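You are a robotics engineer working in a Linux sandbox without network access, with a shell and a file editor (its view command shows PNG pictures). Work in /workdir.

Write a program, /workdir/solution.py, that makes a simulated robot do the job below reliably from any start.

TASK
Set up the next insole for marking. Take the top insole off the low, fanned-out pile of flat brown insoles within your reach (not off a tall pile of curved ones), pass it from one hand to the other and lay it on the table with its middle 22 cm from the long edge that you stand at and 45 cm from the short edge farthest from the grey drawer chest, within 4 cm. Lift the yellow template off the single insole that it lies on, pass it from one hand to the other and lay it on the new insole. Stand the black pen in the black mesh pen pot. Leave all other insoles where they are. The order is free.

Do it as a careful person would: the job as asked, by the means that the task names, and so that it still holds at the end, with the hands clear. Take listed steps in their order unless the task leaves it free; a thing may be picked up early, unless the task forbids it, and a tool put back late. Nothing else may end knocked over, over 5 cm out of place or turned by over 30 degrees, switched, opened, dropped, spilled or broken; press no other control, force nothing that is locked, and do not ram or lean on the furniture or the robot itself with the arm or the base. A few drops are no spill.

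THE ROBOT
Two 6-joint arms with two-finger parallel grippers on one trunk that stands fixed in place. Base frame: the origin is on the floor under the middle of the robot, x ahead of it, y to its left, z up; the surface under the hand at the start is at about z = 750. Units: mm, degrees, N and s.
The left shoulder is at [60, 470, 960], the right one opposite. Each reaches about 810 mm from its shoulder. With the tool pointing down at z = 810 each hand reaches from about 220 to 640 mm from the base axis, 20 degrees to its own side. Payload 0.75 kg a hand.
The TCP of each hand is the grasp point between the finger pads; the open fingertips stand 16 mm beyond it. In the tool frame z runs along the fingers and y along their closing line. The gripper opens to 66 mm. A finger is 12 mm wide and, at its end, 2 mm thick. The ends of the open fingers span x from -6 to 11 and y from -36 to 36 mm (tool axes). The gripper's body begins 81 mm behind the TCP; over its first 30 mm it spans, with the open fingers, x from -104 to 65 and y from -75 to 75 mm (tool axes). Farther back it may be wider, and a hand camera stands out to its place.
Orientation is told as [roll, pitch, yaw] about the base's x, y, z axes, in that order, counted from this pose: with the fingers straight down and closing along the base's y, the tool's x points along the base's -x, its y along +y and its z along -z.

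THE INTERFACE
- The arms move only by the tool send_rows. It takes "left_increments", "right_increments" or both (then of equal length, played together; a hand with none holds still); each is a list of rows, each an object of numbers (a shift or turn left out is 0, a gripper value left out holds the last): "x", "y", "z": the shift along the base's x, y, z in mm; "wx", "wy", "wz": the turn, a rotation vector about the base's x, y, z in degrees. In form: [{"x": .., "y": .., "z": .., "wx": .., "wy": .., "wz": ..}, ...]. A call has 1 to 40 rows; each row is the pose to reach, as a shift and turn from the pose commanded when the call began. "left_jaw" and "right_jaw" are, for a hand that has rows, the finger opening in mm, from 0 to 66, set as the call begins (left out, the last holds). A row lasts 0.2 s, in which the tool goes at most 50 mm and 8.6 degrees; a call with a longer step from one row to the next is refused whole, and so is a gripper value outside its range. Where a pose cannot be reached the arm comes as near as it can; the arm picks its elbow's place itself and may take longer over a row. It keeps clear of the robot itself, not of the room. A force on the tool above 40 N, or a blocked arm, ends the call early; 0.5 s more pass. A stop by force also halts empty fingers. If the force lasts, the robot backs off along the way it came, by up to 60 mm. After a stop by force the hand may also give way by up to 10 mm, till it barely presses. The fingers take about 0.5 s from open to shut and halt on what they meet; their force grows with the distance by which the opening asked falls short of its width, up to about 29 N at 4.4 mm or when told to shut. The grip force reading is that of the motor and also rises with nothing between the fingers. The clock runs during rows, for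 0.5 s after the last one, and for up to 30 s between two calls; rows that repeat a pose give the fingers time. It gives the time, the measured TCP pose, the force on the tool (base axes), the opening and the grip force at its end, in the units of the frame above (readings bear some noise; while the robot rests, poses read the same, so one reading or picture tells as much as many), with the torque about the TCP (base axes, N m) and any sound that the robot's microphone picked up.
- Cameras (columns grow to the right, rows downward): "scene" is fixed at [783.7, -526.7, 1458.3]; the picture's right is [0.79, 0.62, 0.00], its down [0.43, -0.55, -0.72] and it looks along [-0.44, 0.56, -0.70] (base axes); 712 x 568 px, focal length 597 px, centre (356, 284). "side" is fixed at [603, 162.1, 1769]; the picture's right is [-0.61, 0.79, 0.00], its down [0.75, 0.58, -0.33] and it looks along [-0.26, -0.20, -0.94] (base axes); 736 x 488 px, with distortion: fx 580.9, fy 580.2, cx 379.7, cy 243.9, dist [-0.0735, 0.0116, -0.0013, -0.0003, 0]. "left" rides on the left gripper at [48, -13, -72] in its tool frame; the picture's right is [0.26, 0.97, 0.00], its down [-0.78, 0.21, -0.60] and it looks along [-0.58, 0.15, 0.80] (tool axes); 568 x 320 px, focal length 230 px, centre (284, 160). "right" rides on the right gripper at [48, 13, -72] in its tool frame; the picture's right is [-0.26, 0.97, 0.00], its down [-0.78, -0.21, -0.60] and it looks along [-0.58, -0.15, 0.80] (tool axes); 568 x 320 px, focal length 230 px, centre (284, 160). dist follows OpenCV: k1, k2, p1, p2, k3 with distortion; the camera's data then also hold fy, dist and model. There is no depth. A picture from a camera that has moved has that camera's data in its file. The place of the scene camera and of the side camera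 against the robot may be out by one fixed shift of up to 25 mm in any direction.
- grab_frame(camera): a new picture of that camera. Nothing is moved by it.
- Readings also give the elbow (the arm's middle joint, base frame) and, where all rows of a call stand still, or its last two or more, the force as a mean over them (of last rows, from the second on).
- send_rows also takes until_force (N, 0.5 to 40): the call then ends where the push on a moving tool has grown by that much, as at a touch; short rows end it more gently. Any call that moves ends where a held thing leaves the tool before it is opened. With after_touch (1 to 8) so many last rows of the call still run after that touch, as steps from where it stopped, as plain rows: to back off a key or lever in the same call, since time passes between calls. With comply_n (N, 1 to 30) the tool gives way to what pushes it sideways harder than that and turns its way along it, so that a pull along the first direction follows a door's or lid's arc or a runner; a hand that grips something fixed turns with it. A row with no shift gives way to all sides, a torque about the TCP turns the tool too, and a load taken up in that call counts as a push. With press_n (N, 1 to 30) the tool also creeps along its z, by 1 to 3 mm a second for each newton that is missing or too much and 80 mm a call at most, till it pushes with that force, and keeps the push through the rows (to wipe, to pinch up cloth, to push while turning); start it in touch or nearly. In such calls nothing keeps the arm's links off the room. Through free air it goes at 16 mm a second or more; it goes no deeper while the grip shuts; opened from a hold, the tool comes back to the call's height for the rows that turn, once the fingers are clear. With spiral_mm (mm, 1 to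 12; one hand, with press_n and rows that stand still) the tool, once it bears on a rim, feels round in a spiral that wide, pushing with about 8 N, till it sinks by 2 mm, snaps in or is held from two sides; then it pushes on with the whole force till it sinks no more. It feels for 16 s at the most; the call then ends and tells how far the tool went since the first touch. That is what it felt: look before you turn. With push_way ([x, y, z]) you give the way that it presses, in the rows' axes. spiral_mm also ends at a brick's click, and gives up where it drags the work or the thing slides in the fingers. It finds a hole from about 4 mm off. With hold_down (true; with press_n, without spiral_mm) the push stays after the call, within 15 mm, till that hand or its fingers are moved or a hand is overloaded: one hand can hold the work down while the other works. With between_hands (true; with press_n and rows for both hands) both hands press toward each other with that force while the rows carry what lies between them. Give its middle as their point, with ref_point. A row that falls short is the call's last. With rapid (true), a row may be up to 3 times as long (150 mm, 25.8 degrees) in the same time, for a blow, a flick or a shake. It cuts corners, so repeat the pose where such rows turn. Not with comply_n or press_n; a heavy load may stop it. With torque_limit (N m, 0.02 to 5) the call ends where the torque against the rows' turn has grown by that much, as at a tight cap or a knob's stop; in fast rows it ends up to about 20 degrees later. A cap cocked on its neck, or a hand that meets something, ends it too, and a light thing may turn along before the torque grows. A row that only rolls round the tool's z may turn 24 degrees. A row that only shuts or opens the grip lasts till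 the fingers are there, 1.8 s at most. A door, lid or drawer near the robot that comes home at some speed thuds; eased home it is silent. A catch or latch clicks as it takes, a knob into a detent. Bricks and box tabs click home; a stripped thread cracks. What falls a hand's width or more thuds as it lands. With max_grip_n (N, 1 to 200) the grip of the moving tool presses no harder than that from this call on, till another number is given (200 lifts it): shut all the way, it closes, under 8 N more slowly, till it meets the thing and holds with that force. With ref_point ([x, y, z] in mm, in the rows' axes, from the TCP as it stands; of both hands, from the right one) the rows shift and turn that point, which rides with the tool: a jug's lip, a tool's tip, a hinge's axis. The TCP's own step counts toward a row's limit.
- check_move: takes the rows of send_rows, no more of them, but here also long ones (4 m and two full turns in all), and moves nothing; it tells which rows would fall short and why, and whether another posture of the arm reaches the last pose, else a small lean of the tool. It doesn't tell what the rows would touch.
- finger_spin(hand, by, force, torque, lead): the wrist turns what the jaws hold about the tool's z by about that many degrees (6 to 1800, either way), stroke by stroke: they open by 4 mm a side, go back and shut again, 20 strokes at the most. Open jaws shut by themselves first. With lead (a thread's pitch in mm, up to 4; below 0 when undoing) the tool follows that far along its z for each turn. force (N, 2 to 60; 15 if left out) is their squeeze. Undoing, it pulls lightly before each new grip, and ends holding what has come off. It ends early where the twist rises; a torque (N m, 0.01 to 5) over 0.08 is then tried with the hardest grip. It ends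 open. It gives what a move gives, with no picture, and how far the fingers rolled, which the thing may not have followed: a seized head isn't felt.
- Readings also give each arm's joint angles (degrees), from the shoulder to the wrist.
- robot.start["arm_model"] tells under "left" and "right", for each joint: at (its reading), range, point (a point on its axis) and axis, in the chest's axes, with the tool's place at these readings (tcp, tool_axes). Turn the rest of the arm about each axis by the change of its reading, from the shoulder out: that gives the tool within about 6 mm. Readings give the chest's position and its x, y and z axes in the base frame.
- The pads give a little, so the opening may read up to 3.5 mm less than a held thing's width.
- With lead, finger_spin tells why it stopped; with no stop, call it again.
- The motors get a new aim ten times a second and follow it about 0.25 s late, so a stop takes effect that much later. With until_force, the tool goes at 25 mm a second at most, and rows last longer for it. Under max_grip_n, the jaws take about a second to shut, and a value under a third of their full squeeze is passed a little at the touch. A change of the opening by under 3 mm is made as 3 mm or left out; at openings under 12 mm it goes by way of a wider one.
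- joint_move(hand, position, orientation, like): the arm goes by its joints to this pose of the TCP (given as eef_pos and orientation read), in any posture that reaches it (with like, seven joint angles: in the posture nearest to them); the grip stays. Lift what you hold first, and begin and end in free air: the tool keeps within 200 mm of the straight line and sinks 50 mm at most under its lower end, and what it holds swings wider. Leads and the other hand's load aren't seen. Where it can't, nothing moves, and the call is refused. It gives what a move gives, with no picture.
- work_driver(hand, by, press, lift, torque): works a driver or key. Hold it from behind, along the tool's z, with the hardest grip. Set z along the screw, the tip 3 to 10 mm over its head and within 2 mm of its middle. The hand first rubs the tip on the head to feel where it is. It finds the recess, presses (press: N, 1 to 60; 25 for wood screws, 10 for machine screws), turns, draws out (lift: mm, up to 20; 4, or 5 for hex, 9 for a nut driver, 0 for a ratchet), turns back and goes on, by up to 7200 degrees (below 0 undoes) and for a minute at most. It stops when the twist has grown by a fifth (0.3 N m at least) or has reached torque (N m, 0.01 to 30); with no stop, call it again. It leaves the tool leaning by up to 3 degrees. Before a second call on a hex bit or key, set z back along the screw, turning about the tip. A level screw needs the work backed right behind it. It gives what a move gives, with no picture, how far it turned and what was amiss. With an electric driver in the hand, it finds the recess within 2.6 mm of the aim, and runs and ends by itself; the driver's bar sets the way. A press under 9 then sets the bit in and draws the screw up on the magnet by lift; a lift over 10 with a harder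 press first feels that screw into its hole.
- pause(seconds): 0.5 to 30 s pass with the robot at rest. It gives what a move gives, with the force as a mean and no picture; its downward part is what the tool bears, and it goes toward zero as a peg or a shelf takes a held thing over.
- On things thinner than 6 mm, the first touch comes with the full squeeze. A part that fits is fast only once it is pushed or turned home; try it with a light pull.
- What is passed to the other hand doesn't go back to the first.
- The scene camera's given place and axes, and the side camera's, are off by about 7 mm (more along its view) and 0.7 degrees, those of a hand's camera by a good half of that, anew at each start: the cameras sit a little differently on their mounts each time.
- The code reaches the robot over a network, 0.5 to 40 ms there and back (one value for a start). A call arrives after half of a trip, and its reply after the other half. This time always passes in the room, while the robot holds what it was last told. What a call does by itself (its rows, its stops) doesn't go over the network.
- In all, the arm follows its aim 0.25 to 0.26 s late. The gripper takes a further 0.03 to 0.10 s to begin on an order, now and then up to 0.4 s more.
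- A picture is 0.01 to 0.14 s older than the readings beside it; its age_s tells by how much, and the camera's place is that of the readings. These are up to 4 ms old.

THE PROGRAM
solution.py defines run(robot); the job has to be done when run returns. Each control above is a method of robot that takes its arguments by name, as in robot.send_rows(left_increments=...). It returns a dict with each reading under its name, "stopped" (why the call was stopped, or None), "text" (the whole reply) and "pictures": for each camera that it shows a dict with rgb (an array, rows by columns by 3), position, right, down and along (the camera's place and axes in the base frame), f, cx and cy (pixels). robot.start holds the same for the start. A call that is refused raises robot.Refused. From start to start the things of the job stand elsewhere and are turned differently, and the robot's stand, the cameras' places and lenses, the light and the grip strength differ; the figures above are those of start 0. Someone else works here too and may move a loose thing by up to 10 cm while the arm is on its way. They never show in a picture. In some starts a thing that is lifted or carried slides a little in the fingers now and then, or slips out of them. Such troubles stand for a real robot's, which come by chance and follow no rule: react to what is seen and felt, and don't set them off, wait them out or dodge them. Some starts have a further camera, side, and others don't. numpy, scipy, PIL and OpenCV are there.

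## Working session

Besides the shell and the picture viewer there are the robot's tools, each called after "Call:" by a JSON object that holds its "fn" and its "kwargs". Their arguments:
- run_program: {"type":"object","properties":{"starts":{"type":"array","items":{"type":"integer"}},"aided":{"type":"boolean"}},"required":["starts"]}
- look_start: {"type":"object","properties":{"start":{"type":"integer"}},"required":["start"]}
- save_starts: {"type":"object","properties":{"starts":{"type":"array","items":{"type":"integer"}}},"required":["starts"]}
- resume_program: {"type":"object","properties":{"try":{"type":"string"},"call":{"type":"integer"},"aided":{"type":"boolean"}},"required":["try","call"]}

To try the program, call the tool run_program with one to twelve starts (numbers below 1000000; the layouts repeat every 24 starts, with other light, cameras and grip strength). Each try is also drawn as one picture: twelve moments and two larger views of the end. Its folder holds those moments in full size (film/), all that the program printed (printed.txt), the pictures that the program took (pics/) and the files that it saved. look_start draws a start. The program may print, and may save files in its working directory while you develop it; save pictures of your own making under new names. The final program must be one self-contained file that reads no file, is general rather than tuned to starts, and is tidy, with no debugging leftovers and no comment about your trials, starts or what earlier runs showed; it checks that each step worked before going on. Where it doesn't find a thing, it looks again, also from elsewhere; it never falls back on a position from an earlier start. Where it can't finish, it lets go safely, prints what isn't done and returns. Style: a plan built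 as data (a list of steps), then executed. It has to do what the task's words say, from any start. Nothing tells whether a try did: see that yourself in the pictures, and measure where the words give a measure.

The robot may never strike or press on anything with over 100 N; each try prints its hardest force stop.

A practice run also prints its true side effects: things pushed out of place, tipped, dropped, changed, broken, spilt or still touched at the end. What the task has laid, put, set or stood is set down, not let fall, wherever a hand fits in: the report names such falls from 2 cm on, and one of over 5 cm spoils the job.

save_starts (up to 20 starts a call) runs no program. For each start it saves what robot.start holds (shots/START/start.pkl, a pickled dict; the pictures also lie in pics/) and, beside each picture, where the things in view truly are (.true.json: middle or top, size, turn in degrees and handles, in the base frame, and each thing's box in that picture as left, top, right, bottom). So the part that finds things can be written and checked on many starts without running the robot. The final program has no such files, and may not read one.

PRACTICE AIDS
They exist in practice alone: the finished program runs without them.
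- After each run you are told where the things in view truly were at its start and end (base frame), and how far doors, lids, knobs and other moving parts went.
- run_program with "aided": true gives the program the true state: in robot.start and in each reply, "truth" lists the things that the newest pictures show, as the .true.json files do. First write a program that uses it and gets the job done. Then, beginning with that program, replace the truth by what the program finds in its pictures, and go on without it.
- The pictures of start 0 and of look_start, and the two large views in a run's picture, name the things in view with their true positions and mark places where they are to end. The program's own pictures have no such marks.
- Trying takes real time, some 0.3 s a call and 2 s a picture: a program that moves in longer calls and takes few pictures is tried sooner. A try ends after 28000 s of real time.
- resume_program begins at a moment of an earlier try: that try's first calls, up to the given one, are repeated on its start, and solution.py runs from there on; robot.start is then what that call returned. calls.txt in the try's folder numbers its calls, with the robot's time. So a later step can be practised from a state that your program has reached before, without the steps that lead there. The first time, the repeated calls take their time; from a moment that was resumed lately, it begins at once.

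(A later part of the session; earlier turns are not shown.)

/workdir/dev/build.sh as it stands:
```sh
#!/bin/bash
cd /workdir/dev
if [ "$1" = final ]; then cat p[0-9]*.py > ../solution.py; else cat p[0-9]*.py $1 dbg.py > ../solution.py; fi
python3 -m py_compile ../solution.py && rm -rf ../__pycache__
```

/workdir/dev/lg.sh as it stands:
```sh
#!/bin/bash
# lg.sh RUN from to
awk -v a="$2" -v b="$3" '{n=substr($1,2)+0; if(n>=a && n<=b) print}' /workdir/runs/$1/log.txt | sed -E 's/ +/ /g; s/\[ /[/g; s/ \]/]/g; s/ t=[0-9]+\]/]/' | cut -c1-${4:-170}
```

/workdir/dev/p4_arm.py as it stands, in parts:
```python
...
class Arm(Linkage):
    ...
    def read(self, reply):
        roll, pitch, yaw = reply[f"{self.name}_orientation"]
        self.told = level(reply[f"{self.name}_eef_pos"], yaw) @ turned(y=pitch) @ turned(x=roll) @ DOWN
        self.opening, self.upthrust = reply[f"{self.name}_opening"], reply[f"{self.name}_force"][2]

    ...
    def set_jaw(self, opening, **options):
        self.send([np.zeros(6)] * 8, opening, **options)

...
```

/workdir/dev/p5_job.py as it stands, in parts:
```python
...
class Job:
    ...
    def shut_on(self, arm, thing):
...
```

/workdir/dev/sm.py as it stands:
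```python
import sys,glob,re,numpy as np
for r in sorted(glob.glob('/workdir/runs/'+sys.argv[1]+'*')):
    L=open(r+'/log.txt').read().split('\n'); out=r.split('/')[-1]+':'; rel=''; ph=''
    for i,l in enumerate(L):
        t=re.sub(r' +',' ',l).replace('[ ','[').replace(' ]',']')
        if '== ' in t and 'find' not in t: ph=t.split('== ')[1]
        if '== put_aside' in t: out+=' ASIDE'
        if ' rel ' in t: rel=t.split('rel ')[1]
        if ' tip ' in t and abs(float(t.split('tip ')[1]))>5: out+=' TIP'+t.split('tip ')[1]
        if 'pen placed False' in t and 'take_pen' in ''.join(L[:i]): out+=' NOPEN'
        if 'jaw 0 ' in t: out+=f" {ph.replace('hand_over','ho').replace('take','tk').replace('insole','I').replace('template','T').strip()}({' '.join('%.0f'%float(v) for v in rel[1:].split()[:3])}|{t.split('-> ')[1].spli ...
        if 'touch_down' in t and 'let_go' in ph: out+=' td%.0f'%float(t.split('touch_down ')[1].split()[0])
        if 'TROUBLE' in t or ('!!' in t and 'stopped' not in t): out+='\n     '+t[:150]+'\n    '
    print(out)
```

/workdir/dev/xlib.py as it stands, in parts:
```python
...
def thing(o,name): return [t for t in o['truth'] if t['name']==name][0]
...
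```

```bash
cd /workdir/dev && python3 sm.py 035; for r in ../runs/035*; do echo $r; grep "jaw 0\| tip \|TROUBLE" $r/log.txt | sed -E 's/ +/ /g; s/\[ /[/g; s/ \]/]/g' | cut -c1-100; done; ./lg.sh 035_start1222 75 104 | grep -v "fit ins"
```

```text
035_start113: tk_pen(-54 3 11|8.2) td17 tk I(-48 -2 -0|49.1) ho I(-98 -2 -2|40.1) td-0 tk T(-24 3 6|34.2) ho T(-89 1 0|38.9) td7
035_start1222: tk_pen(-54 0 13|8.2) td14 tk I(-46 -2 -0|52.0) ho I(-99 -5 -5|41.1) td0 tk T(-18 2 7|35.4) ho T(-90 1 2|38.8) TIP6.7 td9
035_start14: tk_pen(-51 1 13|8.4) td8 tk I(-50 -2 1|48.0) ho I(-100 -2 -3|39.3) TIP17.7 td3 tk T(-21 3 7|34.5) ho T(-88 -0 -0|39.0) td7
035_start4: tk_pen(-54 2 12|8.1) td10 tk I(-51 -2 -1|49.9) ho I(-98 -2 -3|40.9) td6 tk T(-21 2 7|34.7) ho T(-89 1 2|39.1) td10
../runs/035_start113
[22 t=37] r jaw 0 -> 8.2 29.1 moved [0.1 0.2 0.2 0.1 -0.2 -0.1]
[75 t=109] l jaw 0 -> 49.1 9.4 moved [0.6 -0.1 0.8 0.1 -0.1 0.2]
[81 t=118] tip 1.1
[89 t=133] r jaw 0 -> 40.1 10.8 moved [1. 1.9 -1. 0.1 -0.1 0.2]
[94 t=143] tip 2.9
[98 t=149] tip 1.3
[130 t=191] l jaw 0 -> 34.2 28.8 moved [0.8 0.2 0.9 -0. 0.1 0.1]
[135 t=198] tip 0.1
[143 t=210] r jaw 0 -> 38.9 29.1 moved [1.2 1.7 -0.2 0.2 -0.4 0.4]
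[148 t=220] tip 0.8
[153 t=226] tip 0.3
../runs/035_start1222
[26 t=39] r jaw 0 -> 8.2 33.1 moved [0.2 0.3 0.5 0. -0.1 -0.]
[79 t=112] l jaw 0 -> 52.0 8.9 moved [0.4 -0. 0.5 -0.2 -0. 0.]
[84 t=120] tip 4.1
[92 t=135] r jaw 0 -> 41.1 9.7 moved [-0.5 3.6 0.2 0. -0.1 0.5]
[97 t=145] tip 3.3
[101 t=151] tip 0.6
[131 t=192] l jaw 0 -> 35.4 33.5 moved [0.1 -0.7 0.5 -0.1 -0.1 0.]
[136 t=200] tip -0.2
[144 t=212] r jaw 0 -> 38.8 33.1 moved [0.7 1.6 0.1 0. 0.4 0.1]
[149 t=222] tip 0.9
[154 t=228] tip 6.7
../runs/035_start14
[23 t=37] r jaw 0 -> 8.4 20.8 moved [1. -0.3 0.6 -0.2 -0.3 0.1]
[72 t=106] l jaw 0 -> 48.0 10.3 moved [0.4 0.4 1. -0. -0.1 0.1]
[77 t=114] tip 0.2
[87 t=129] r jaw 0 -> 39.3 11.7 moved [-0.7 1.3 0.4 -0.2 0.1 0.4]
[92 t=139] tip 17.7
[96 t=147] tip 1.0
[126 t=190] l jaw 0 -> 34.5 21.5 moved [0.6 0.1 0.9 -0.1 -0. 0.]
[131 t=198] tip 0.2
[139 t=210] r jaw 0 -> 39.0 21.1 moved [0.4 1.1 -0.1 -0.1 -0.1 0.2]
[144 t=220] tip 0.8
[149 t=226] tip 4.5
../runs/035_start4
[23 t=38] r jaw 0 -> 8.1 31.1 moved [-0. 0.6 0.3 -0.1 -0.3 0.]
[79 t=115] l jaw 0 -> 49.9 9.2 moved [2.4 0.2 1.2 -0.2 -0.3 0.1]
[84 t=123] tip 2.9
[92 t=137] r jaw 0 -> 40.9 10.5 moved [-0. 1.1 0.5 -0. 0.2 0.]
[97 t=146] tip 0.5
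[101 t=152] tip 0.0
[130 t=192] l jaw 0 -> 34.7 30.7 moved [1.4 -1.5 1.1 -0.2 -0.2 0.]
[135 t=199] tip -0.3
[143 t=211] r jaw 0 -> 39.1 30.8 moved [0. 1.1 0.4 0. 0.3 -0.]
[148 t=221] tip 0.6
[153 t=227] tip 0.2
[77] touch_down 13.0 False [369.1 255.7 806.6 6.9 5.6 1.5] steps 2.8/6 6.4/6 8.4/6 11.4/6 13.0/8 13.0/-5
[78] truth ins(410,260,795 y0 t0) tem(315,125,759 y-5 t3) pen(546,-237,816 y3 t59) pot(538,-237,799 y-44 t0)
[78] rel [-45.5 -2.2 -0.1 7.2 5.6 0.5]
[79] l jaw 0 -> 52.0 8.9 moved [0.4 -0. 0.5 -0.2 -0. 0.]
[80] l move 55 -> [369.8 255.9 862.2 6.7 5.5 1.5] err [-0.1 -0.4 -0.8 -0.1 0.1 -0.1] F [-1.1, 0.8, -10.6] op 47.9
[80] == hand_over insole
[81] l move 0 -> [369.7 255.5 861.3 6.6 5.6 1.4] err [1.4 -0.8 3.2 -0.1 -0.2 -0.1] F [-4.1, 2.9, -9.0] op 47.6
[82] l move 195 -> [382.3 59.6 861.3 6.5 6.2 10.5] err [0.1 3. -10.9 1.2 0.1 -0.3] F [-10.3, 13.3, 1.3] op 47.3
[83] l move 22 -> [382.3 59.6 828.7 6.5 6.2 10.5] err [0.2 0.1 -1.9 -0.1 -0.2 0.3] F [1.5, -2.7, 4.9] op 47.3
[84] truth ins(422,72,811 y9 t4) tem(315,125,759 y-5 t3) pen(546,-237,816 y3 t59) pot(538,-237,799 y-44 t0)
[84] tip 4.1
[85] r move 389 -> [238.9 -26.6 933.7 0.2 -41.4 12.1] err [1.6 -3.8 -12.9 -1.3 -0. 0.3] F [0.0, -15.0, -0.6] op 66.0
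[86] r move 82 -> [265.5 44.1 896.2 0.2 -41.4 12.1] err [-1.1 3. -1.5 -0.5 0.2 -0.3] F [-2.9, -20.1, 1.7] op 66.0
[87] truth ins(421,73,808 y10 t5) tem(315,125,759 y-5 t3) pen(546,-237,816 y3 t59) pot(538,-237,799 y-44 t0)
[87] trim [-6.3 1.9 11. -1. -2.9 0.7] left [-6.8 0.1 6. -1. -2.2 0.4] skew [0.1 -0.5 0.5 -0.3 -0.9 2.9]
[88] r move 68 -> [307.9 47.6 845.4 2.2 -39.2 10.8] err [-1.9 -1.2 -3.5 0.1 -0. -0.] F [-3.1, -5.6, 3.4] op 66.0
[89] truth ins(421,73,807 y10 t5) tem(315,125,759 y-5 t3) pen(546,-237,816 y3 t59) pot(538,-237,799 y-44 t0)
[89] rel [-117.3 -3.6 12.4 1.3 -45. -0.5]
[90] r move 25 -> [322.8 51.2 824.5 1.9 -39.3 10.7] err [-0. -3.7 -1.2 0.1 0. 0.1] F [-6.1, -16.7, 4.3] op 66.0
[91] truth ins(421,73,807 y10 t6) tem(315,125,759 y-5 t3) pen(546,-237,816 y3 t59) pot(538,-237,799 y-44 t0)
[91] rel [-98.9 -5. -4.8 1. -45.2 -0.4]
[92] r jaw 0 -> 41.1 9.7 moved [-0.5 3.6 0.2 0. -0.1 0.5]
[93] l jaw 66 -> 65.6 0.2 moved [-1.6 1. -3.9 0.4 0.6 0.4]
[94] l move 25 -> [386.3 61. 848. 6.9 6.6 11.2] err [-0.8 -3.5 3.1 -0.1 -0.3 -0.4] F [-2.8, 4.1, -8.4] op 65.6
[95] l move 100 -> [395.5 117.4 931. 6.7 6.3 10.8] err [4. -4.3 3.2 -0.7 -0.1 0.2] F [18.6, -19.4, 0.1] op 65.6
[96] l move 305 -> [320.8 400.1 1000. -0. -0. -15.] err [-1.3 0.6 12.1 -1.3 -0.1 0.4] F [13.2, -4.8, 3.4] op 65.6
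[96] == lay_insole
[97] truth ins(421,71,802 y10 t8) tem(315,125,759 y-5 t3) pen(546,-237,816 y3 t59) pot(538,-237,799 y-44 t0)
[97] tip 3.3
[98] r move 0 -> [323.9 49.3 821.7 1.7 -37.7 11.] err [-1.5 -1.7 -3.2 -0.2 0.1 0.] F [-3.7, -11.2, 0.2] op 42.5
[99] r move 118 -> [369.7 -60.4 806.9 0.7 -47.3 6.8] err [1.8 2.7 8.7 0.5 -0.1 0.1] F [5.6, 15.4, -10.1] op 42.5
[100] r move 35 -> [369.7 -60.4 780.9 0.7 -47.3 6.8] err [-2.5 -1.7 -1.1 -0.1 -0.2 -0.2] F [-4.3, -10.6, 6.1] op 42.5
[101] truth ins(467,-49,774 y6 t0) tem(315,125,759 y-5 t3) pen(546,-237,816 y3 t59) pot(538,-237,799 y-44 t0)
[101] tip 0.6
[102] r move 12 -> [370.6 -61.7 768.2 -0.3 -48. 6.4] err [0.4 1.6 2.8 0.5 0.1 0.6] F [-7.2, -13.7, 10.0] op 42.2
[102] == let_go insole 
[103] r move 4 -> [371. -60.1 767. 0.4 -47.9 6.7] err [1.3 1.4 3.6 0.3 -0.3 -0.2] F [-9.5, -16.0, 14.6] op 42.2
```

```bash
cd /workdir/runs && grep -B1 "not got the insole alone" 03*/log.txt 02[6-9]*/log.txt | grep "jaw" | cut -c1-90; echo; for r in 032* 033*; do grep -H "l jaw 0" $r/log.txt | cut -c1-80; done | awk '{print $1,$7,$8}' | tr '\n' ';'; echo; for r in 035*; do grep -A4 "l jaw 0" $r/log.txt | head -5 | grep -o "op .*" | tr '\n' ' '; echo; done; grep -n "slipped\|left the tool" -B3 -A22 028_start14/log.txt | grep "truth\|l move" | sed -E 's/ +/ /g' | cut -c1-120 | head -5;  grep "found insole" 028_start14/log.txt
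```

```text
032_start1222/log.txt-[89 t=127] l jaw 0 -> 0.0 25.7 moved [ 0.5 -0.6  1.4 -0.1 -0.3  0.1]
032_start1222/log.txt-[139 t=204] l jaw 0 -> 0.0 25.4 moved [ 0.5 -0.7  0.5 -0.1 -0.1 -0. 
032_start1222/log.txt-[168 t=244] l jaw 0 -> 0.0 25.0 moved [-0.3 -0.9  0.5 -0.  -0.2 -0.1

032_start1222/log.txt:[89 0.0 25.7;032_start1222/log.txt:[139 0.0 25.4;032_start1222/log.txt:[168 0.0 25.0;033_start0/log.txt:[34 41.8 24.7;033_start0/log.txt:[40 0.0 20.5;033_start0/log.txt:[67 39.7 25.6;033_start1/log.txt:[37 40.6 28.4;033_start1/log.txt:[43 0.0 25.8;033_start1/log.txt:[69 39.7 28.7;033_start2/log.txt:[37 41.2 28.7;033_start2/log.txt:[43 0.0 23.6;033_start2/log.txt:[72 39.3 29.2;033_start3/log.txt:[34 41.6 27.3;033_start3/log.txt:[40 0.0 25.4;033_start3/log.txt:[66 40.3 30.0;033_start4/log.txt:[37 41.5 24.8;033_start4/log.txt:[43 0.0 23.2;033_start4/log.txt:[69 40.6 27.7;033_start5/log.txt:[34 43.8 18.0;033_start5/log.txt:[40 0.0 16.1;033_start5/log.txt:[68 43.3 20.5;
op 46.2 op 46.2 op 46.2 
op 47.9 op 47.6 op 47.3 
op 43.5 op 43.5 op 43.5 
op 46.8 op 46.8 op 46.8 
111-[72 t=106] l move 55 -> [517.2 256.7 862.3 8. 6.2 1.1] err [ 1.5 -0.7 0.1 0.1 0. -0.1] F [-2.4, 1.3, -7.7] op 40.5
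113-[73 t=107] l move 0 -> [518.6 256. 862.4 8.1 6.2 1.1] err [-0.1 -0.1 0.7 -0.1 -0.1 0. ] F [-0.6, 0.2, -6.7] op 40.2
117-[74 t=110] l move 164 -> [435.3 114.5 861.9 6.4 6.7 20.6] err [ 0.1 1.3 -1.2 1. -0.1 -0.2] F [-3.8, 2.9, 0.1] op 0.0
123-[79 t=122] l move 50 -> [442.3 110.8 910.1 7.4 6.3 20.5] err [ 0.1 0.2 -3.5 0.1 0.2 -0.2] F [-20.0, 18.3, -3.6] op 6
124-[80 t=123] l move 60 -> [442.3 111. 966.6 7.5 6.5 20.3] err [ 1.6 -1.6 0.3 0.2 0.1 0.1] F [-15.5, 14.5, -4.1] op 65.
[54 t=85]   found insole [557.7 263.2 792.9   1.    1.2   0.3] cal 1.00
[83 t=130]   found insole [447.3 124.1 762.1   1.8  -1.2  28. ] cal 1.00
[132 t=200]   found insole [583.7 -57.9 752.9   0.5   0.8  11.9] cal 0.95
[231 t=348]   found insole [585.7 -63.1 753.8   0.3   0.8  16.3] cal 0.95
[266 t=395]   found insole [614.4 -39.6 754.6   0.1   0.5   8. ] cal 0.95
```

```bash
cd /workdir/dev && ls ../runs | tail -6 && diff keep034/p5_job.py p5_job.py; diff keep034/p4_arm.py p4_arm.py; grep -n "shut_on" p5_job.py
```

```text
034_start1222
034_start124
035_start113
035_start1222
035_start14
035_start4
55a56
>     squeeze: float = 200    # the most that they may press it with
69,70c70,71
<         squeeze = np.clip(self.holder.opening / self.width, 0.5, 1) if self.holder and self.outline is INSOLE else 1
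<         return self.outline.scaled((squeeze ** -0.11, squeeze, 1)).fit(picture, guess, shift, turn)
---
>         squash = np.clip(self.holder.opening / self.width, 0.5, 1) if self.holder and self.outline is INSOLE else 1
>         return self.outline.scaled((squash ** -0.11, squash, 1)).fit(picture, guess, shift, turn)
95c96
<                             width=61.5, held=(28, 48), heel=(-98, -1, -3),
---
>                             width=61.5, squeeze=12, held=(28, 57), heel=(-98, -1, -3),
253c254
<         arm.set_jaw(0)
---
>         arm.set_jaw(0, max_grip_n=thing.squeeze)
108,109c108,110
<     def send(self, steps, jaw=None):
<         options = {} if jaw is None else {f"{self.name}_jaw": float(jaw)}
---
>     def send(self, steps, jaw=None, **options):
>         if jaw is not None:
>             options[f"{self.name}_jaw"] = float(jaw)
186,187c187,188
<     def set_jaw(self, opening):
<         self.send([np.zeros(6)] * 8, opening)
---
>     def set_jaw(self, opening, **options):
>         self.send([np.zeros(6)] * 8, opening, **options)
253:    def shut_on(self, arm, thing):
346:        self.shut_on(arm, pen)
439:        self.shut_on(arm, piece)
477:        self.shut_on(taker, piece)
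```

```bash
cd /workdir/dev && python3 - <<'E'
s=open('p5_job.py').read()
s=s.replace("    squeeze: float = 200    # the most that they may press it with\n","    forces: tuple = (200, 200)  # the most that they may press it with: picking it up, and taking it by its heel\n")
s=s.replace("width=61.5, squeeze=12, held=(28, 57),","width=61.5, forces=(12, 18), held=(28, 56),")
s=s.replace("    def shut_on(self, arm, thing):\n        arm.set_jaw(0, max_grip_n=thing.squeeze)\n","    def shut_on(self, arm, thing):\n        arm.set_jaw(0, max_grip_n=thing.forces[thing.holder is not None])\n")
open('p5_job.py','w').write(s)
E
sed -n 42,66p p5_job.py; ./build.sh "" && echo built
```

```text
Pinch = namedtuple("Pinch", "x y lowest highest leans roll", defaults=[0])


@dataclass(eq=False)
class Thing:
    """A thing of the job: how to look for it and to hold it, and what is known of it."""
    name: str
    outline: Outline
    heights: tuple          # at which it may lie, the likeliest first
    reach: float            # from the shoulder, within which it is looked for
    view: np.ndarray        # the tool's pose, in its frame, for a good look
    enough: float           # the share of its outline that proves it found
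    plumb: float = ANY      # how nearly level it lies
    width: float = 0.0      # where the fingers take it
    forces: tuple = (200, 200)  # the most that they may press it with: picking it up, and taking it by its heel
    held: tuple = ()        # the least and the most that the fingers open when they have it
    pinches: tuple = ()     # how it is picked up before it has changed hands, and after
    heel: tuple = ()        # where it is taken from the other hand
    frame: np.ndarray = None
    origin: np.ndarray = None
    in_hand: np.ndarray = None
    holder: Arm = None
    mishaps: int = 0        # since it was last gripped
    passed: bool = False
    set_down: bool = False
built
```

Call:
{"fn": "run_program", "kwargs": {"starts": [1201,1203,1205,1207,1209,1211,1213,1215,1217,1219,1221,1223]}}

```text
start 1201: the program ran to its end; ended at 247 s after 167 calls; force stops 0; side effects: none; picture: runs/036_start1201/film.png
truly, at the start (base frame, mm): right insole middle [460.0, 211.0, 796.0], turned 0.0 degrees; table marking spot top [550.0, -70.0, 750.0], turned -90.0 degrees; left marking template middle [365.0, 75.0, 759.0], turned -5.0 degrees; pen middle [374.0, -142.0, 755.0], turned -63.0 degrees; pen pot middle [554.0, -266.0, 799.0], turned -175.0 degrees; left insole middle [401.0, 97.0, 755.0], turned -3.0 degrees; left insole middle [460.0, 214.0, 790.0], turned 0.0 degrees; left insole middle [460.0, 219.0, 784.0], turned 0.0 degrees; left insole middle [460.0, 226.0, 778.0], turned 0.0 degrees; left insole middle [460.0, 233.0, 773.0], turned 0.0 degrees; left insole middle [460.0, 240.0, 767.0], turned 0.0 degrees; left insole middle [460.0, 247.0, 761.0], turned 0.0 degrees; left insole middle [460.0, 254.0, 756.0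], turned 0.0 degrees
truly, at the end (base frame, mm): right insole middle [515.0, -109.0, 756.0], turned 11.0 degrees; table marking spot top [550.0, -70.0, 750.0], turned -90.0 degrees; left marking template middle [518.0, -105.0, 760.0], turned 10.0 degrees; pen middle [561.0, -270.0, 815.0], turned -23.0 degrees; pen pot middle [554.0, -266.0, 799.0], turned -175.0 degrees; left insole middle [401.0, 90.0, 755.0], turned -1.0 degrees; left insole middle [460.0, 213.0, 790.0], turned 0.0 degrees; left insole middle [460.0, 218.0, 784.0], turned 0.0 degrees; left insole middle [460.0, 226.0, 779.0], turned 0.0 degrees; left insole middle [460.0, 233.0, 773.0], turned 0.0 degrees; left insole middle [460.0, 240.0, 767.0], turned 0.0 degrees; wedge insole middle [726.0, -32.0, 790.0], turned -100.0 degrees; wedge insole middle [737.0, -38.0, 812.0], turned -102.0 degrees; left insole middle [460.0, 247.0, 761.0], turned 0.0 degrees; left insole middle [460.0, 254.0, 756.0], turned 0.0 degrees; wedge insole middle [733.0, -31.0, 797.0], turned -101.0 degrees
All done.
calls 167 pics 54 t 245.8

start 1203: the program ran to its end; ended at 238 s after 159 calls; force stops 0; side effects: none; picture: runs/036_start1203/film.png
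truly, at the start (base frame, mm): right insole middle [410.0, 261.0, 796.0], turned 0.0 degrees; table marking spot top [500.0, -20.0, 750.0], turned -90.0 degrees; left marking template middle [315.0, 125.0, 759.0], turned -5.0 degrees; pen middle [324.0, -92.0, 755.0], turned -63.0 degrees; pen pot middle [486.0, -268.0, 799.0], turned 95.0 degrees; left insole middle [351.0, 147.0, 755.0], turned -3.0 degrees; left insole middle [410.0, 264.0, 790.0], turned 0.0 degrees; left insole middle [410.0, 269.0, 784.0], turned 0.0 degrees; left insole middle [410.0, 276.0, 778.0], turned 0.0 degrees; left insole middle [410.0, 283.0, 773.0], turned 0.0 degrees; left insole middle [410.0, 290.0, 767.0], turned 0.0 degrees; left insole middle [410.0, 297.0, 761.0], turned 0.0 degrees; left insole middle [410.0, 304.0, 756.0], turned 0.0 degrees
truly, at the end (base frame, mm): right insole middle [463.0, -48.0, 756.0], turned 8.0 degrees; table marking spot top [500.0, -20.0, 750.0], turned -90.0 degrees; left marking template middle [468.0, -43.0, 760.0], turned 7.0 degrees; pen middle [492.0, -276.0, 816.0], turned -6.0 degrees; pen pot middle [486.0, -268.0, 799.0], turned 95.0 degrees; left insole middle [350.0, 141.0, 755.0], turned -2.0 degrees; left insole middle [410.0, 264.0, 790.0], turned 0.0 degrees; left insole middle [410.0, 269.0, 784.0], turned 0.0 degrees; left insole middle [410.0, 276.0, 779.0], turned 0.0 degrees; left insole middle [410.0, 283.0, 773.0], turned 0.0 degrees; left insole middle [410.0, 290.0, 767.0], turned 0.0 degrees; left insole middle [410.0, 297.0, 761.0], turned 0.0 degrees; left insole middle [410.0, 304.0, 756.0], turned 0.0 degrees; wedge insole middle [676.0, 18.0, 790.0], turned -100.0 degrees; wedge insole middle [687.0, 12.0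, 812.0], turned -102.0 degrees; wedge insole middle [683.0, 19.0, 797.0], turned -101.0 degrees
All done.
calls 159 pics 53 t 237.0

start 1205: the program ran to its end; ended at 249 s after 166 calls; force stops 0; side effects: none; picture: runs/036_start1205/film.png
truly, at the start (base frame, mm): right insole middle [460.0, 211.0, 796.0], turned 0.0 degrees; table marking spot top [550.0, -70.0, 750.0], turned -90.0 degrees; left marking template middle [365.0, 75.0, 759.0], turned -5.0 degrees; pen middle [374.0, -142.0, 755.0], turned -63.0 degrees; pen pot middle [523.0, -317.0, 799.0], turned 134.0 degrees; left insole middle [401.0, 97.0, 755.0], turned -3.0 degrees; left insole middle [460.0, 214.0, 790.0], turned 0.0 degrees; left insole middle [460.0, 219.0, 784.0], turned 0.0 degrees; left insole middle [460.0, 226.0, 778.0], turned 0.0 degrees; left insole middle [460.0, 233.0, 773.0], turned 0.0 degrees; left insole middle [460.0, 240.0, 767.0], turned 0.0 degrees; left insole middle [460.0, 247.0, 761.0], turned 0.0 degrees; left insole middle [460.0, 254.0, 756.0], turned 0.0 degrees
truly, at the end (base frame, mm): right insole middle [528.0, -101.0, 756.0], turned 10.0 degrees; table marking spot top [550.0, -70.0, 750.0], turned -90.0 degrees; left marking template middle [533.0, -97.0, 761.0], turned 9.0 degrees; pen middle [519.0, -310.0, 816.0], turned 143.0 degrees; pen pot middle [523.0, -317.0, 799.0], turned 134.0 degrees; left insole middle [401.0, 89.0, 755.0], turned -1.0 degrees; wedge insole middle [726.0, -32.0, 790.0], turned -100.0 degrees; wedge insole middle [737.0, -38.0, 812.0], turned -102.0 degrees; wedge insole middle [733.0, -31.0, 797.0], turned -101.0 degrees; wedge insole middle [750.0, -41.0, 835.0], turned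 -103.0 degrees; wedge insole middle [744.0, -36.0, 820.0], turned -101.0 degrees; wedge insole middle [722.0, -21.0, 774.0], turned -98.0 degrees; wedge insole middle [740.0, -34.0, 805.0], turned -98.0 degrees; left insole middle [460.0, 214.0, 790.0], turned 0.0 degrees; wedge insole middle [730.0, -29.0, 782.0], turned -96.0 degrees; wedge insole middle [752.0, -44.0, 828.0], turned -100.0 degrees
All done.
calls 166 pics 54 t 248.0

start 1207: the program ran to its end; ended at 258 s after 173 calls; force stops 0; side effects: none; picture: runs/036_start1207/film.png
truly, at the start (base frame, mm): right insole middle [510.0, 261.0, 796.0], turned 0.0 degrees; table marking spot top [600.0, -20.0, 750.0], turned -90.0 degrees; left marking template middle [415.0, 125.0, 759.0], turned -5.0 degrees; pen middle [424.0, -92.0, 755.0], turned -63.0 degrees; pen pot middle [637.0, -217.0, 799.0], turned -39.0 degrees; left insole middle [451.0, 147.0, 755.0], turned -3.0 degrees
truly, at the end (base frame, mm): right insole middle [579.0, -44.0, 756.0], turned 10.0 degrees; table marking spot top [600.0, -20.0, 750.0], turned -90.0 degrees; left marking template middle [584.0, -38.0, 761.0], turned 10.0 degrees; pen middle [644.0, -218.0, 815.0], turned -7.0 degrees; pen pot middle [637.0, -217.0, 799.0], turned -39.0 degrees; left insole middle [451.0, 141.0, 755.0], turned -1.0 degrees; wedge insole middle [776.0, 18.0, 790.0], turned -100.0 degrees; wedge insole middle [787.0, 12.0, 812.0], turned -102.0 degrees; left insole middle [510.0, 263.0, 790.0], turned 0.0 degrees; wedge insole middle [783.0, 19.0, 797.0], turned -101.0 degrees; left insole middle [510.0, 268.0, 784.0], turned 0.0 degrees; left insole middle [510.0, 276.0, 779.0], turned 0.0 degrees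; wedge insole middle [772.0, 29.0, 774.0], turned -98.0 degrees; wedge insole middle [794.0, 14.0, 820.0], turned -101.0 degrees; wedge insole middle [800.0, 9.0, 835.0], turned -103.0 degrees; left insole middle [510.0, 283.0, 773.0], turned 0.0 degrees
All done.
calls 173 pics 58 t 256.8

start 1209: the program ran to its end; ended at 243 s after 162 calls; force stops 0; side effects: none; picture: runs/036_start1209/film.png
truly, at the start (base frame, mm): right insole middle [410.0, 161.0, 796.0], turned 0.0 degrees; table marking spot top [500.0, -120.0, 750.0], turned -90.0 degrees; left marking template middle [315.0, 25.0, 759.0], turned -5.0 degrees; pen middle [324.0, -192.0, 755.0], turned -63.0 degrees; pen pot middle [574.0, -342.0, 799.0], turned -176.0 degrees; left insole middle [351.0, 47.0, 755.0], turned -3.0 degrees; left insole middle [410.0, 164.0, 790.0], turned 0.0 degrees; left insole middle [410.0, 169.0, 784.0], turned 0.0 degrees; left insole middle [410.0, 176.0, 778.0], turned 0.0 degrees; left insole middle [410.0, 183.0, 773.0], turned 0.0 degrees; left insole middle [410.0, 190.0, 767.0], turned 0.0 degrees; left insole middle [410.0, 197.0, 761.0], turned 0.0 degrees; left insole middle [410.0, 204.0, 756.0], turned 0.0 degrees; wedge insole middle [700.0, -91.0, 835.0], turned -103.0 degrees; wedge insole middle [709.0, -97.0, 842.0], turned -103.0 degrees; wedge insole middle [687.0, -88.0, 812.0], turned -102.0 degrees
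truly, at the end (base frame, mm): right insole middle [465.0, -154.0, 756.0], turned 11.0 degrees; table marking spot top [500.0, -120.0, 750.0], turned -90.0 degrees; left marking template middle [471.0, -145.0, 761.0], turned 8.0 degrees; pen middle [593.0, -352.0, 824.0], turned -21.0 degrees; pen pot middle [574.0, -342.0, 799.0], turned -176.0 degrees; left insole middle [350.0, 42.0, 755.0], turned 0.0 degrees; wedge insole middle [676.0, -82.0, 790.0], turned -100.0 degrees; wedge insole middle [687.0, -88.0, 812.0], turned -102.0 degrees; wedge insole middle [683.0, -81.0, 797.0], turned -101.0 degrees; wedge insole middle [694.0, -86.0, 820.0], turned -101.0 degrees; wedge insole middle [700.0, -91.0, 835.0], turned -103.0 degrees; wedge insole middle [672.0, -71.0, 774.0], turned -98.0 degrees; wedge insole middle [690.0, -84.0, 805.0], turned -98.0 degrees; wedge insole middle [680.0, -79.0, 782.0], turned -96.0 degrees; wedge insole middle [702.0, -94.0, 828.0], turned -100.0 degrees; wedge insole middle [709.0, -97.0, 842.0], turned -103.0 degrees
All done.
calls 162 pics 54 t 242.4

start 1211: the program ran to its end; ended at 257 s after 168 calls; force stops 0; side effects: none; picture: runs/036_start1211/film.png
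truly, at the start (base frame, mm): right insole middle [510.0, 161.0, 796.0], turned 0.0 degrees; table marking spot top [600.0, -120.0, 750.0], turned -90.0 degrees; left marking template middle [415.0, 25.0, 759.0], turned -5.0 degrees; pen middle [424.0, -192.0, 755.0], turned -63.0 degrees; pen pot middle [556.0, -324.0, 799.0], turned -87.0 degrees; left insole middle [451.0, 47.0, 755.0], turned -3.0 degrees; left insole middle [510.0, 164.0, 790.0], turned 0.0 degrees; left insole middle [510.0, 169.0, 784.0], turned 0.0 degrees; left insole middle [510.0, 176.0, 778.0], turned 0.0 degrees; left insole middle [510.0, 183.0, 773.0], turned 0.0 degrees; left insole middle [510.0, 190.0, 767.0], turned 0.0 degrees; left insole middle [510.0, 197.0, 761.0], turned 0.0 degrees; left insole middle [510.0, 204.0, 756.0], turned 0.0 degrees
truly, at the end (base frame, mm): right insole middle [567.0, -164.0, 756.0], turned 13.0 degrees; table marking spot top [600.0, -120.0, 750.0], turned -90.0 degrees; left marking template middle [573.0, -164.0, 763.0], turned 10.0 degrees; pen middle [563.0, -328.0, 815.0], turned -31.0 degrees; pen pot middle [556.0, -324.0, 799.0], turned -87.0 degrees; left insole middle [450.0, 41.0, 755.0], turned -1.0 degrees; wedge insole middle [776.0, -82.0, 790.0], turned -100.0 degrees; wedge insole middle [787.0, -88.0, 812.0], turned -102.0 degrees; wedge insole middle [783.0, -81.0, 797.0], turned -101.0 degrees; wedge insole middle [800.0, -91.0, 835.0], turned -103.0 degrees; wedge insole middle [794.0, -86.0, 820.0], turned -101.0 degrees; wedge insole middle [772.0, -71.0, 774.0], turned -98.0 degrees; wedge insole middle [790.0, -84.0, 805.0], turned -98.0 degrees; wedge insole middle [802.0, -94.0, 828.0], turned -100.0 degrees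; wedge insole middle [780.0, -79.0, 782.0], turned -96.0 degrees; wedge insole middle [809.0, -97.0, 842.0], turned -103.0 degrees
All done.
calls 168 pics 54 t 256.0

start 1213: the program ran to its end; ended at 243 s after 164 calls; force stops 0; side effects: none; picture: runs/036_start1213/film.png
truly, at the start (base frame, mm): right insole middle [410.0, 261.0, 796.0], turned 0.0 degrees; table marking spot top [500.0, -20.0, 750.0], turned -90.0 degrees; left marking template middle [315.0, 125.0, 759.0], turned -5.0 degrees; pen middle [324.0, -92.0, 755.0], turned -63.0 degrees; pen pot middle [490.0, -174.0, 799.0], turned -145.0 degrees; left insole middle [351.0, 147.0, 755.0], turned -3.0 degrees; left insole middle [410.0, 264.0, 790.0], turned 0.0 degrees; left insole middle [410.0, 269.0, 784.0], turned 0.0 degrees; left insole middle [410.0, 276.0, 778.0], turned 0.0 degrees; left insole middle [410.0, 283.0, 773.0], turned 0.0 degrees; left insole middle [410.0, 290.0, 767.0], turned 0.0 degrees; left insole middle [410.0, 297.0, 761.0], turned 0.0 degrees; left insole middle [410.0, 304.0, 756.0], turned 0.0 degrees; paper slip middle [675.0, -110.0, 751.0], its own corners [[638.0, -85.0, 750.0], [638.0, -135.0, 750.0], [712.0, -135.0, 750.0], [712.0, -85.0, 750.0]], 100% lying open; wedge insole middle [687.0, 12.0, 812.0], turned -102.0 degrees; wedge insole middle [700.0, 9.0, 835.0], turned -103.0 degrees
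truly, at the end (base frame, mm): right insole middle [466.0, -51.0, 756.0], turned 9.0 degrees; table marking spot top [500.0, -20.0, 750.0], turned -90.0 degrees; left marking template middle [470.0, -45.0, 760.0], turned 8.0 degrees; pen middle [498.0, -173.0, 816.0], turned -4.0 degrees; pen pot middle [490.0, -174.0, 799.0], turned -145.0 degrees; left insole middle [351.0, 140.0, 755.0], turned -1.0 degrees; left insole middle [410.0, 263.0, 790.0], turned 0.0 degrees; left insole middle [410.0, 269.0, 784.0], turned 0.0 degrees; left insole middle [410.0, 276.0, 779.0], turned 0.0 degrees; left insole middle [410.0, 283.0, 773.0], turned 0.0 degrees; left insole middle [410.0, 290.0, 767.0], turned 0.0 degrees; left insole middle [410.0, 297.0, 761.0], turned 0.0 degrees; left insole middle [410.0, 304.0, 756.0], turned 0.0 degrees; wedge insole middle [676.0, 18.0, 790.0], turned -100.0 degrees; wedge insole middle [687.0, 12.0, 812.0], turned -102.0 degrees; wedge insole middle [683.0, 19.0, 797.0], turned -101.0 degrees
All done.
calls 164 pics 53 t 242.3

start 1215: the program ran to its end; ended at 259 s after 170 calls; force stops 0; side effects: none; picture: runs/036_start1215/film.png
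truly, at the start (base frame, mm): right insole middle [560.0, 261.0, 796.0], turned 0.0 degrees; table marking spot top [650.0, -20.0, 750.0], turned -90.0 degrees; left marking template middle [465.0, 125.0, 759.0], turned -5.0 degrees; pen middle [474.0, -92.0, 755.0], turned -63.0 degrees; pen pot middle [620.0, -240.0, 799.0], turned 108.0 degrees
truly, at the end (base frame, mm): right insole middle [612.0, -45.0, 756.0], turned 9.0 degrees; table marking spot top [650.0, -20.0, 750.0], turned -90.0 degrees; left marking template middle [624.0, -45.0, 760.0], turned 10.0 degrees; pen middle [623.0, -248.0, 816.0], turned -40.0 degrees; pen pot middle [620.0, -240.0, 799.0], turned 108.0 degrees; left insole middle [501.0, 142.0, 755.0], turned -2.0 degrees; left insole middle [560.0, 264.0, 790.0], turned 0.0 degrees; left insole middle [560.0, 269.0, 784.0], turned 0.0 degrees; left insole middle [560.0, 276.0, 779.0], turned 0.0 degrees; left insole middle [560.0, 283.0, 773.0], turned 0.0 degrees; wedge insole middle [826.0, 18.0, 790.0], turned -100.0 degrees; left insole middle [560.0, 290.0, 767.0], turned 0.0 degrees; left insole middle [560.0, 297.0, 761.0], turned 0.0 degrees; wedge insole middle [837.0, 12.0, 812.0], turned -102.0 degrees; paper slip middle [825.0, -110.0, 751.0], its own corners [[788.0, -85.0, 750.0], [788.0, -135.0, 750.0], [862.0, -135.0, 750.0], [862.0, -85.0, 750.0]], 100% lying open; left insole middle [560.0, 304.0, 756.0], turned 0.0 degrees
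All done.
calls 170 pics 56 t 258.4

start 1217: the program ran to its end; ended at 248 s after 163 calls; force stops 0; side effects: none; picture: runs/036_start1217/film.png
truly, at the start (base frame, mm): right insole middle [510.0, 311.0, 796.0], turned 0.0 degrees; table marking spot top [600.0, 30.0, 750.0], turned -90.0 degrees; left marking template middle [415.0, 175.0, 759.0], turned -5.0 degrees; pen middle [424.0, -42.0, 755.0], turned -63.0 degrees; pen pot middle [604.0, -214.0, 799.0], turned 108.0 degrees; left insole middle [451.0, 197.0, 755.0], turned -3.0 degrees; left insole middle [510.0, 314.0, 790.0], turned 0.0 degrees; left insole middle [510.0, 319.0, 784.0], turned 0.0 degrees; left insole middle [510.0, 326.0, 778.0], turned 0.0 degrees
truly, at the end (base frame, mm): right insole middle [558.0, -2.0, 756.0], turned 10.0 degrees; table marking spot top [600.0, 30.0, 750.0], turned -90.0 degrees; left marking template middle [562.0, -1.0, 762.0], turned 7.0 degrees; pen middle [612.0, -216.0, 816.0], turned -3.0 degrees; pen pot middle [604.0, -214.0, 799.0], turned 108.0 degrees; left insole middle [452.0, 189.0, 755.0], turned -3.0 degrees; left insole middle [510.0, 314.0, 790.0], turned 0.0 degrees; left insole middle [510.0, 319.0, 784.0], turned 0.0 degrees; left insole middle [510.0, 326.0, 779.0], turned 0.0 degrees; left insole middle [510.0, 333.0, 773.0], turned 0.0 degrees; left insole middle [510.0, 340.0, 767.0], turned 0.0 degrees; left insole middle [510.0, 347.0, 761.0], turned 0.0 degrees; left insole middle [510.0, 354.0, 756.0], turned 0.0 degrees; wedge insole middle [776.0, 68.0, 790.0], turned -100.0 degrees; paper slip middle [775.0, -60.0, 751.0], its own corners [[738.0, -35.0, 750.0], [738.0, -85.0, 750.0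], [812.0, -85.0, 750.0], [812.0, -35.0, 750.0]], 100% lying open; wedge insole middle [787.0, 62.0, 812.0], turned -102.0 degrees
All done.
calls 163 pics 54 t 247.7

start 1219: the program ran to its end; ended at 240 s after 160 calls; force stops 0; side effects: none; picture: runs/036_start1219/film.png
truly, at the start (base frame, mm): right insole middle [560.0, 211.0, 796.0], turned 0.0 degrees; table marking spot top [650.0, -70.0, 750.0], turned -90.0 degrees; left marking template middle [465.0, 75.0, 759.0], turned -5.0 degrees; pen middle [474.0, -142.0, 755.0], turned -63.0 degrees; pen pot middle [662.0, -287.0, 799.0], turned 73.0 degrees; left insole middle [501.0, 97.0, 755.0], turned -3.0 degrees
truly, at the end (base frame, mm): right insole middle [612.0, -102.0, 756.0], turned 11.0 degrees; table marking spot top [650.0, -70.0, 750.0], turned -90.0 degrees; left marking template middle [618.0, -97.0, 761.0], turned 10.0 degrees; pen middle [670.0, -288.0, 816.0], turned -3.0 degrees; pen pot middle [662.0, -287.0, 799.0], turned 73.0 degrees; left insole middle [500.0, 92.0, 755.0], turned -1.0 degrees; wedge insole middle [826.0, -32.0, 790.0], turned -100.0 degrees; wedge insole middle [837.0, -38.0, 812.0], turned -102.0 degrees; wedge insole middle [833.0, -31.0, 797.0], turned -101.0 degrees; wedge insole middle [822.0, -21.0, 774.0], turned -98.0 degrees; wedge insole middle [844.0, -36.0, 820.0], turned -101.0 degrees; wedge insole middle [850.0, -41.0, 835.0], turned -103.0 degrees; paper slip middle [825.0, -160.0, 751.0], its own corners [[788.0, -135.0, 750.0], [788.0, -185.0, 750.0], [862.0, -185.0, 750.0], [862.0, -135.0, 750.0]], 100% lying open; wedge insole middle [830.0, -29.0, 782.0], turned -96.0 degrees; wedge insole middle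 [840.0, -34.0, 805.0], turned -98.0 degrees; wedge insole middle [819.0, -20.0, 759.0], turned -97.0 degrees
All done.
calls 160 pics 54 t 239.1

start 1221: the program ran to its end; ended at 247 s after 161 calls; force stops 0; side effects: none; picture: runs/036_start1221/film.png
truly, at the start (base frame, mm): right insole middle [510.0, 311.0, 796.0], turned 0.0 degrees; table marking spot top [600.0, 30.0, 750.0], turned -90.0 degrees; left marking template middle [415.0, 175.0, 759.0], turned -5.0 degrees; pen middle [424.0, -42.0, 755.0], turned -63.0 degrees; pen pot middle [543.0, -199.0, 799.0], turned -131.0 degrees; left insole middle [451.0, 197.0, 755.0], turned -3.0 degrees; left insole middle [510.0, 314.0, 790.0], turned 0.0 degrees; left insole middle [510.0, 319.0, 784.0], turned 0.0 degrees; left insole middle [510.0, 326.0, 778.0], turned 0.0 degrees; left insole middle [510.0, 333.0, 773.0], turned 0.0 degrees; left insole middle [510.0, 340.0, 767.0], turned 0.0 degrees; left insole middle [510.0, 347.0, 761.0], turned 0.0 degrees; left insole middle [510.0, 354.0, 756.0], turned 0.0 degrees
truly, at the end (base frame, mm): right insole middle [577.0, 8.0, 756.0], turned 8.0 degrees; table marking spot top [600.0, 30.0, 750.0], turned -90.0 degrees; left marking template middle [582.0, 13.0, 760.0], turned 7.0 degrees; pen middle [551.0, -200.0, 815.0], turned -15.0 degrees; pen pot middle [543.0, -199.0, 799.0], turned -131.0 degrees; left insole middle [452.0, 190.0, 755.0], turned -1.0 degrees; left insole middle [510.0, 314.0, 790.0], turned 0.0 degrees; left insole middle [510.0, 319.0, 784.0], turned 0.0 degrees; left insole middle [510.0, 326.0, 779.0], turned 0.0 degrees; left insole middle [510.0, 333.0, 773.0], turned 0.0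 degrees; left insole middle [510.0, 340.0, 767.0], turned 0.0 degrees; left insole middle [510.0, 347.0, 761.0], turned 0.0 degrees; left insole middle [510.0, 354.0, 756.0], turned 0.0 degrees; wedge insole middle [776.0, 68.0, 790.0], turned -100.0 degrees; wedge insole middle [787.0, 62.0, 812.0], turned -102.0 degrees; paper slip middle [775.0, -60.0, 751.0], its own corners [[738.0, -35.0, 750.0], [738.0, -85.0, 750.0], [812.0, -85.0, 750.0], [812.0, -35.0, 750.0]], 100% lying open
All done.
calls 161 pics 52 t 245.8

start 1223: the program ran to its end; ended at 354 s after 215 calls; force stops 0; side effects: none; picture: runs/036_start1223/film.png
truly, at the start (base frame, mm): right insole middle [410.0, 261.0, 796.0], turned 0.0 degrees; table marking spot top [500.0, -20.0, 750.0], turned -90.0 degrees; left marking template middle [315.0, 125.0, 759.0], turned -5.0 degrees; pen middle [324.0, -92.0, 755.0], turned -63.0 degrees; pen pot middle [515.0, -254.0, 799.0], turned -2.0 degrees; left insole middle [351.0, 147.0, 755.0], turned -3.0 degrees; left insole middle [410.0, 264.0, 790.0], turned 0.0 degrees; left insole middle [410.0, 269.0, 784.0], turned 0.0 degrees; left insole middle [410.0, 276.0, 778.0], turned 0.0 degrees; left insole middle [410.0, 283.0, 773.0], turned 0.0 degrees; left insole middle [410.0, 290.0, 767.0], turned 0.0 degrees; left insole middle [410.0, 297.0, 761.0], turned 0.0 degrees; left insole middle [410.0, 304.0, 756.0], turned 0.0 degrees; wedge insole middle [700.0, 9.0, 835.0], turned -103.0 degrees; wedge insole middle [687.0, 12.0, 812.0], turned -102.0 degrees; wedge insole middle [694.0, 14.0, 820.0], turned -101.0 degrees
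truly, at the end (base frame, mm): right insole middle [474.0, -66.0, 756.0], turned 9.0 degrees; table marking spot top [500.0, -20.0, 750.0], turned -90.0 degrees; left marking template middle [481.0, -61.0, 761.0], turned 10.0 degrees; pen middle [521.0, -258.0, 815.0], turned -31.0 degrees; pen pot middle [515.0, -254.0, 799.0], turned -2.0 degrees; left insole middle [351.0, 141.0, 755.0], turned -1.0 degrees; left insole middle [410.0, 264.0, 790.0], turned 0.0 degrees; left insole middle [410.0, 269.0, 784.0], turned 0.0 degrees; left insole middle [410.0, 276.0, 779.0], turned 0.0 degrees; left insole middle [410.0, 283.0, 773.0], turned 0.0 degrees; left insole middle [410.0, 290.0, 767.0], turned 0.0 degrees; left insole middle [410.0, 297.0, 761.0], turned 0.0 degrees; left insole middle [410.0, 304.0, 756.0], turned 0.0 degrees; wedge insole middle [687.0, 12.0, 812.0], turned -102.0 degrees; wedge insole middle [676.0, 18.0, 790.0], turned -100.0 degrees; wedge insole middle [683.0, 19.0, 797.0], turned -101.0 degrees
truly, parts that move: tally counter count key slides from 0 (shut) to 4 (open) mm: -0 at the start, -0 to -0 on the way, -0 at the end; tally counter clear key slides from 0 (shut) to 4 (open) mm: -0 at the start, -0 to -0 on the way, -0 at the end
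Trying to stand the pen in the pot: the pen is not to be seen
All done.
calls 215 pics 78 t 353.3
```

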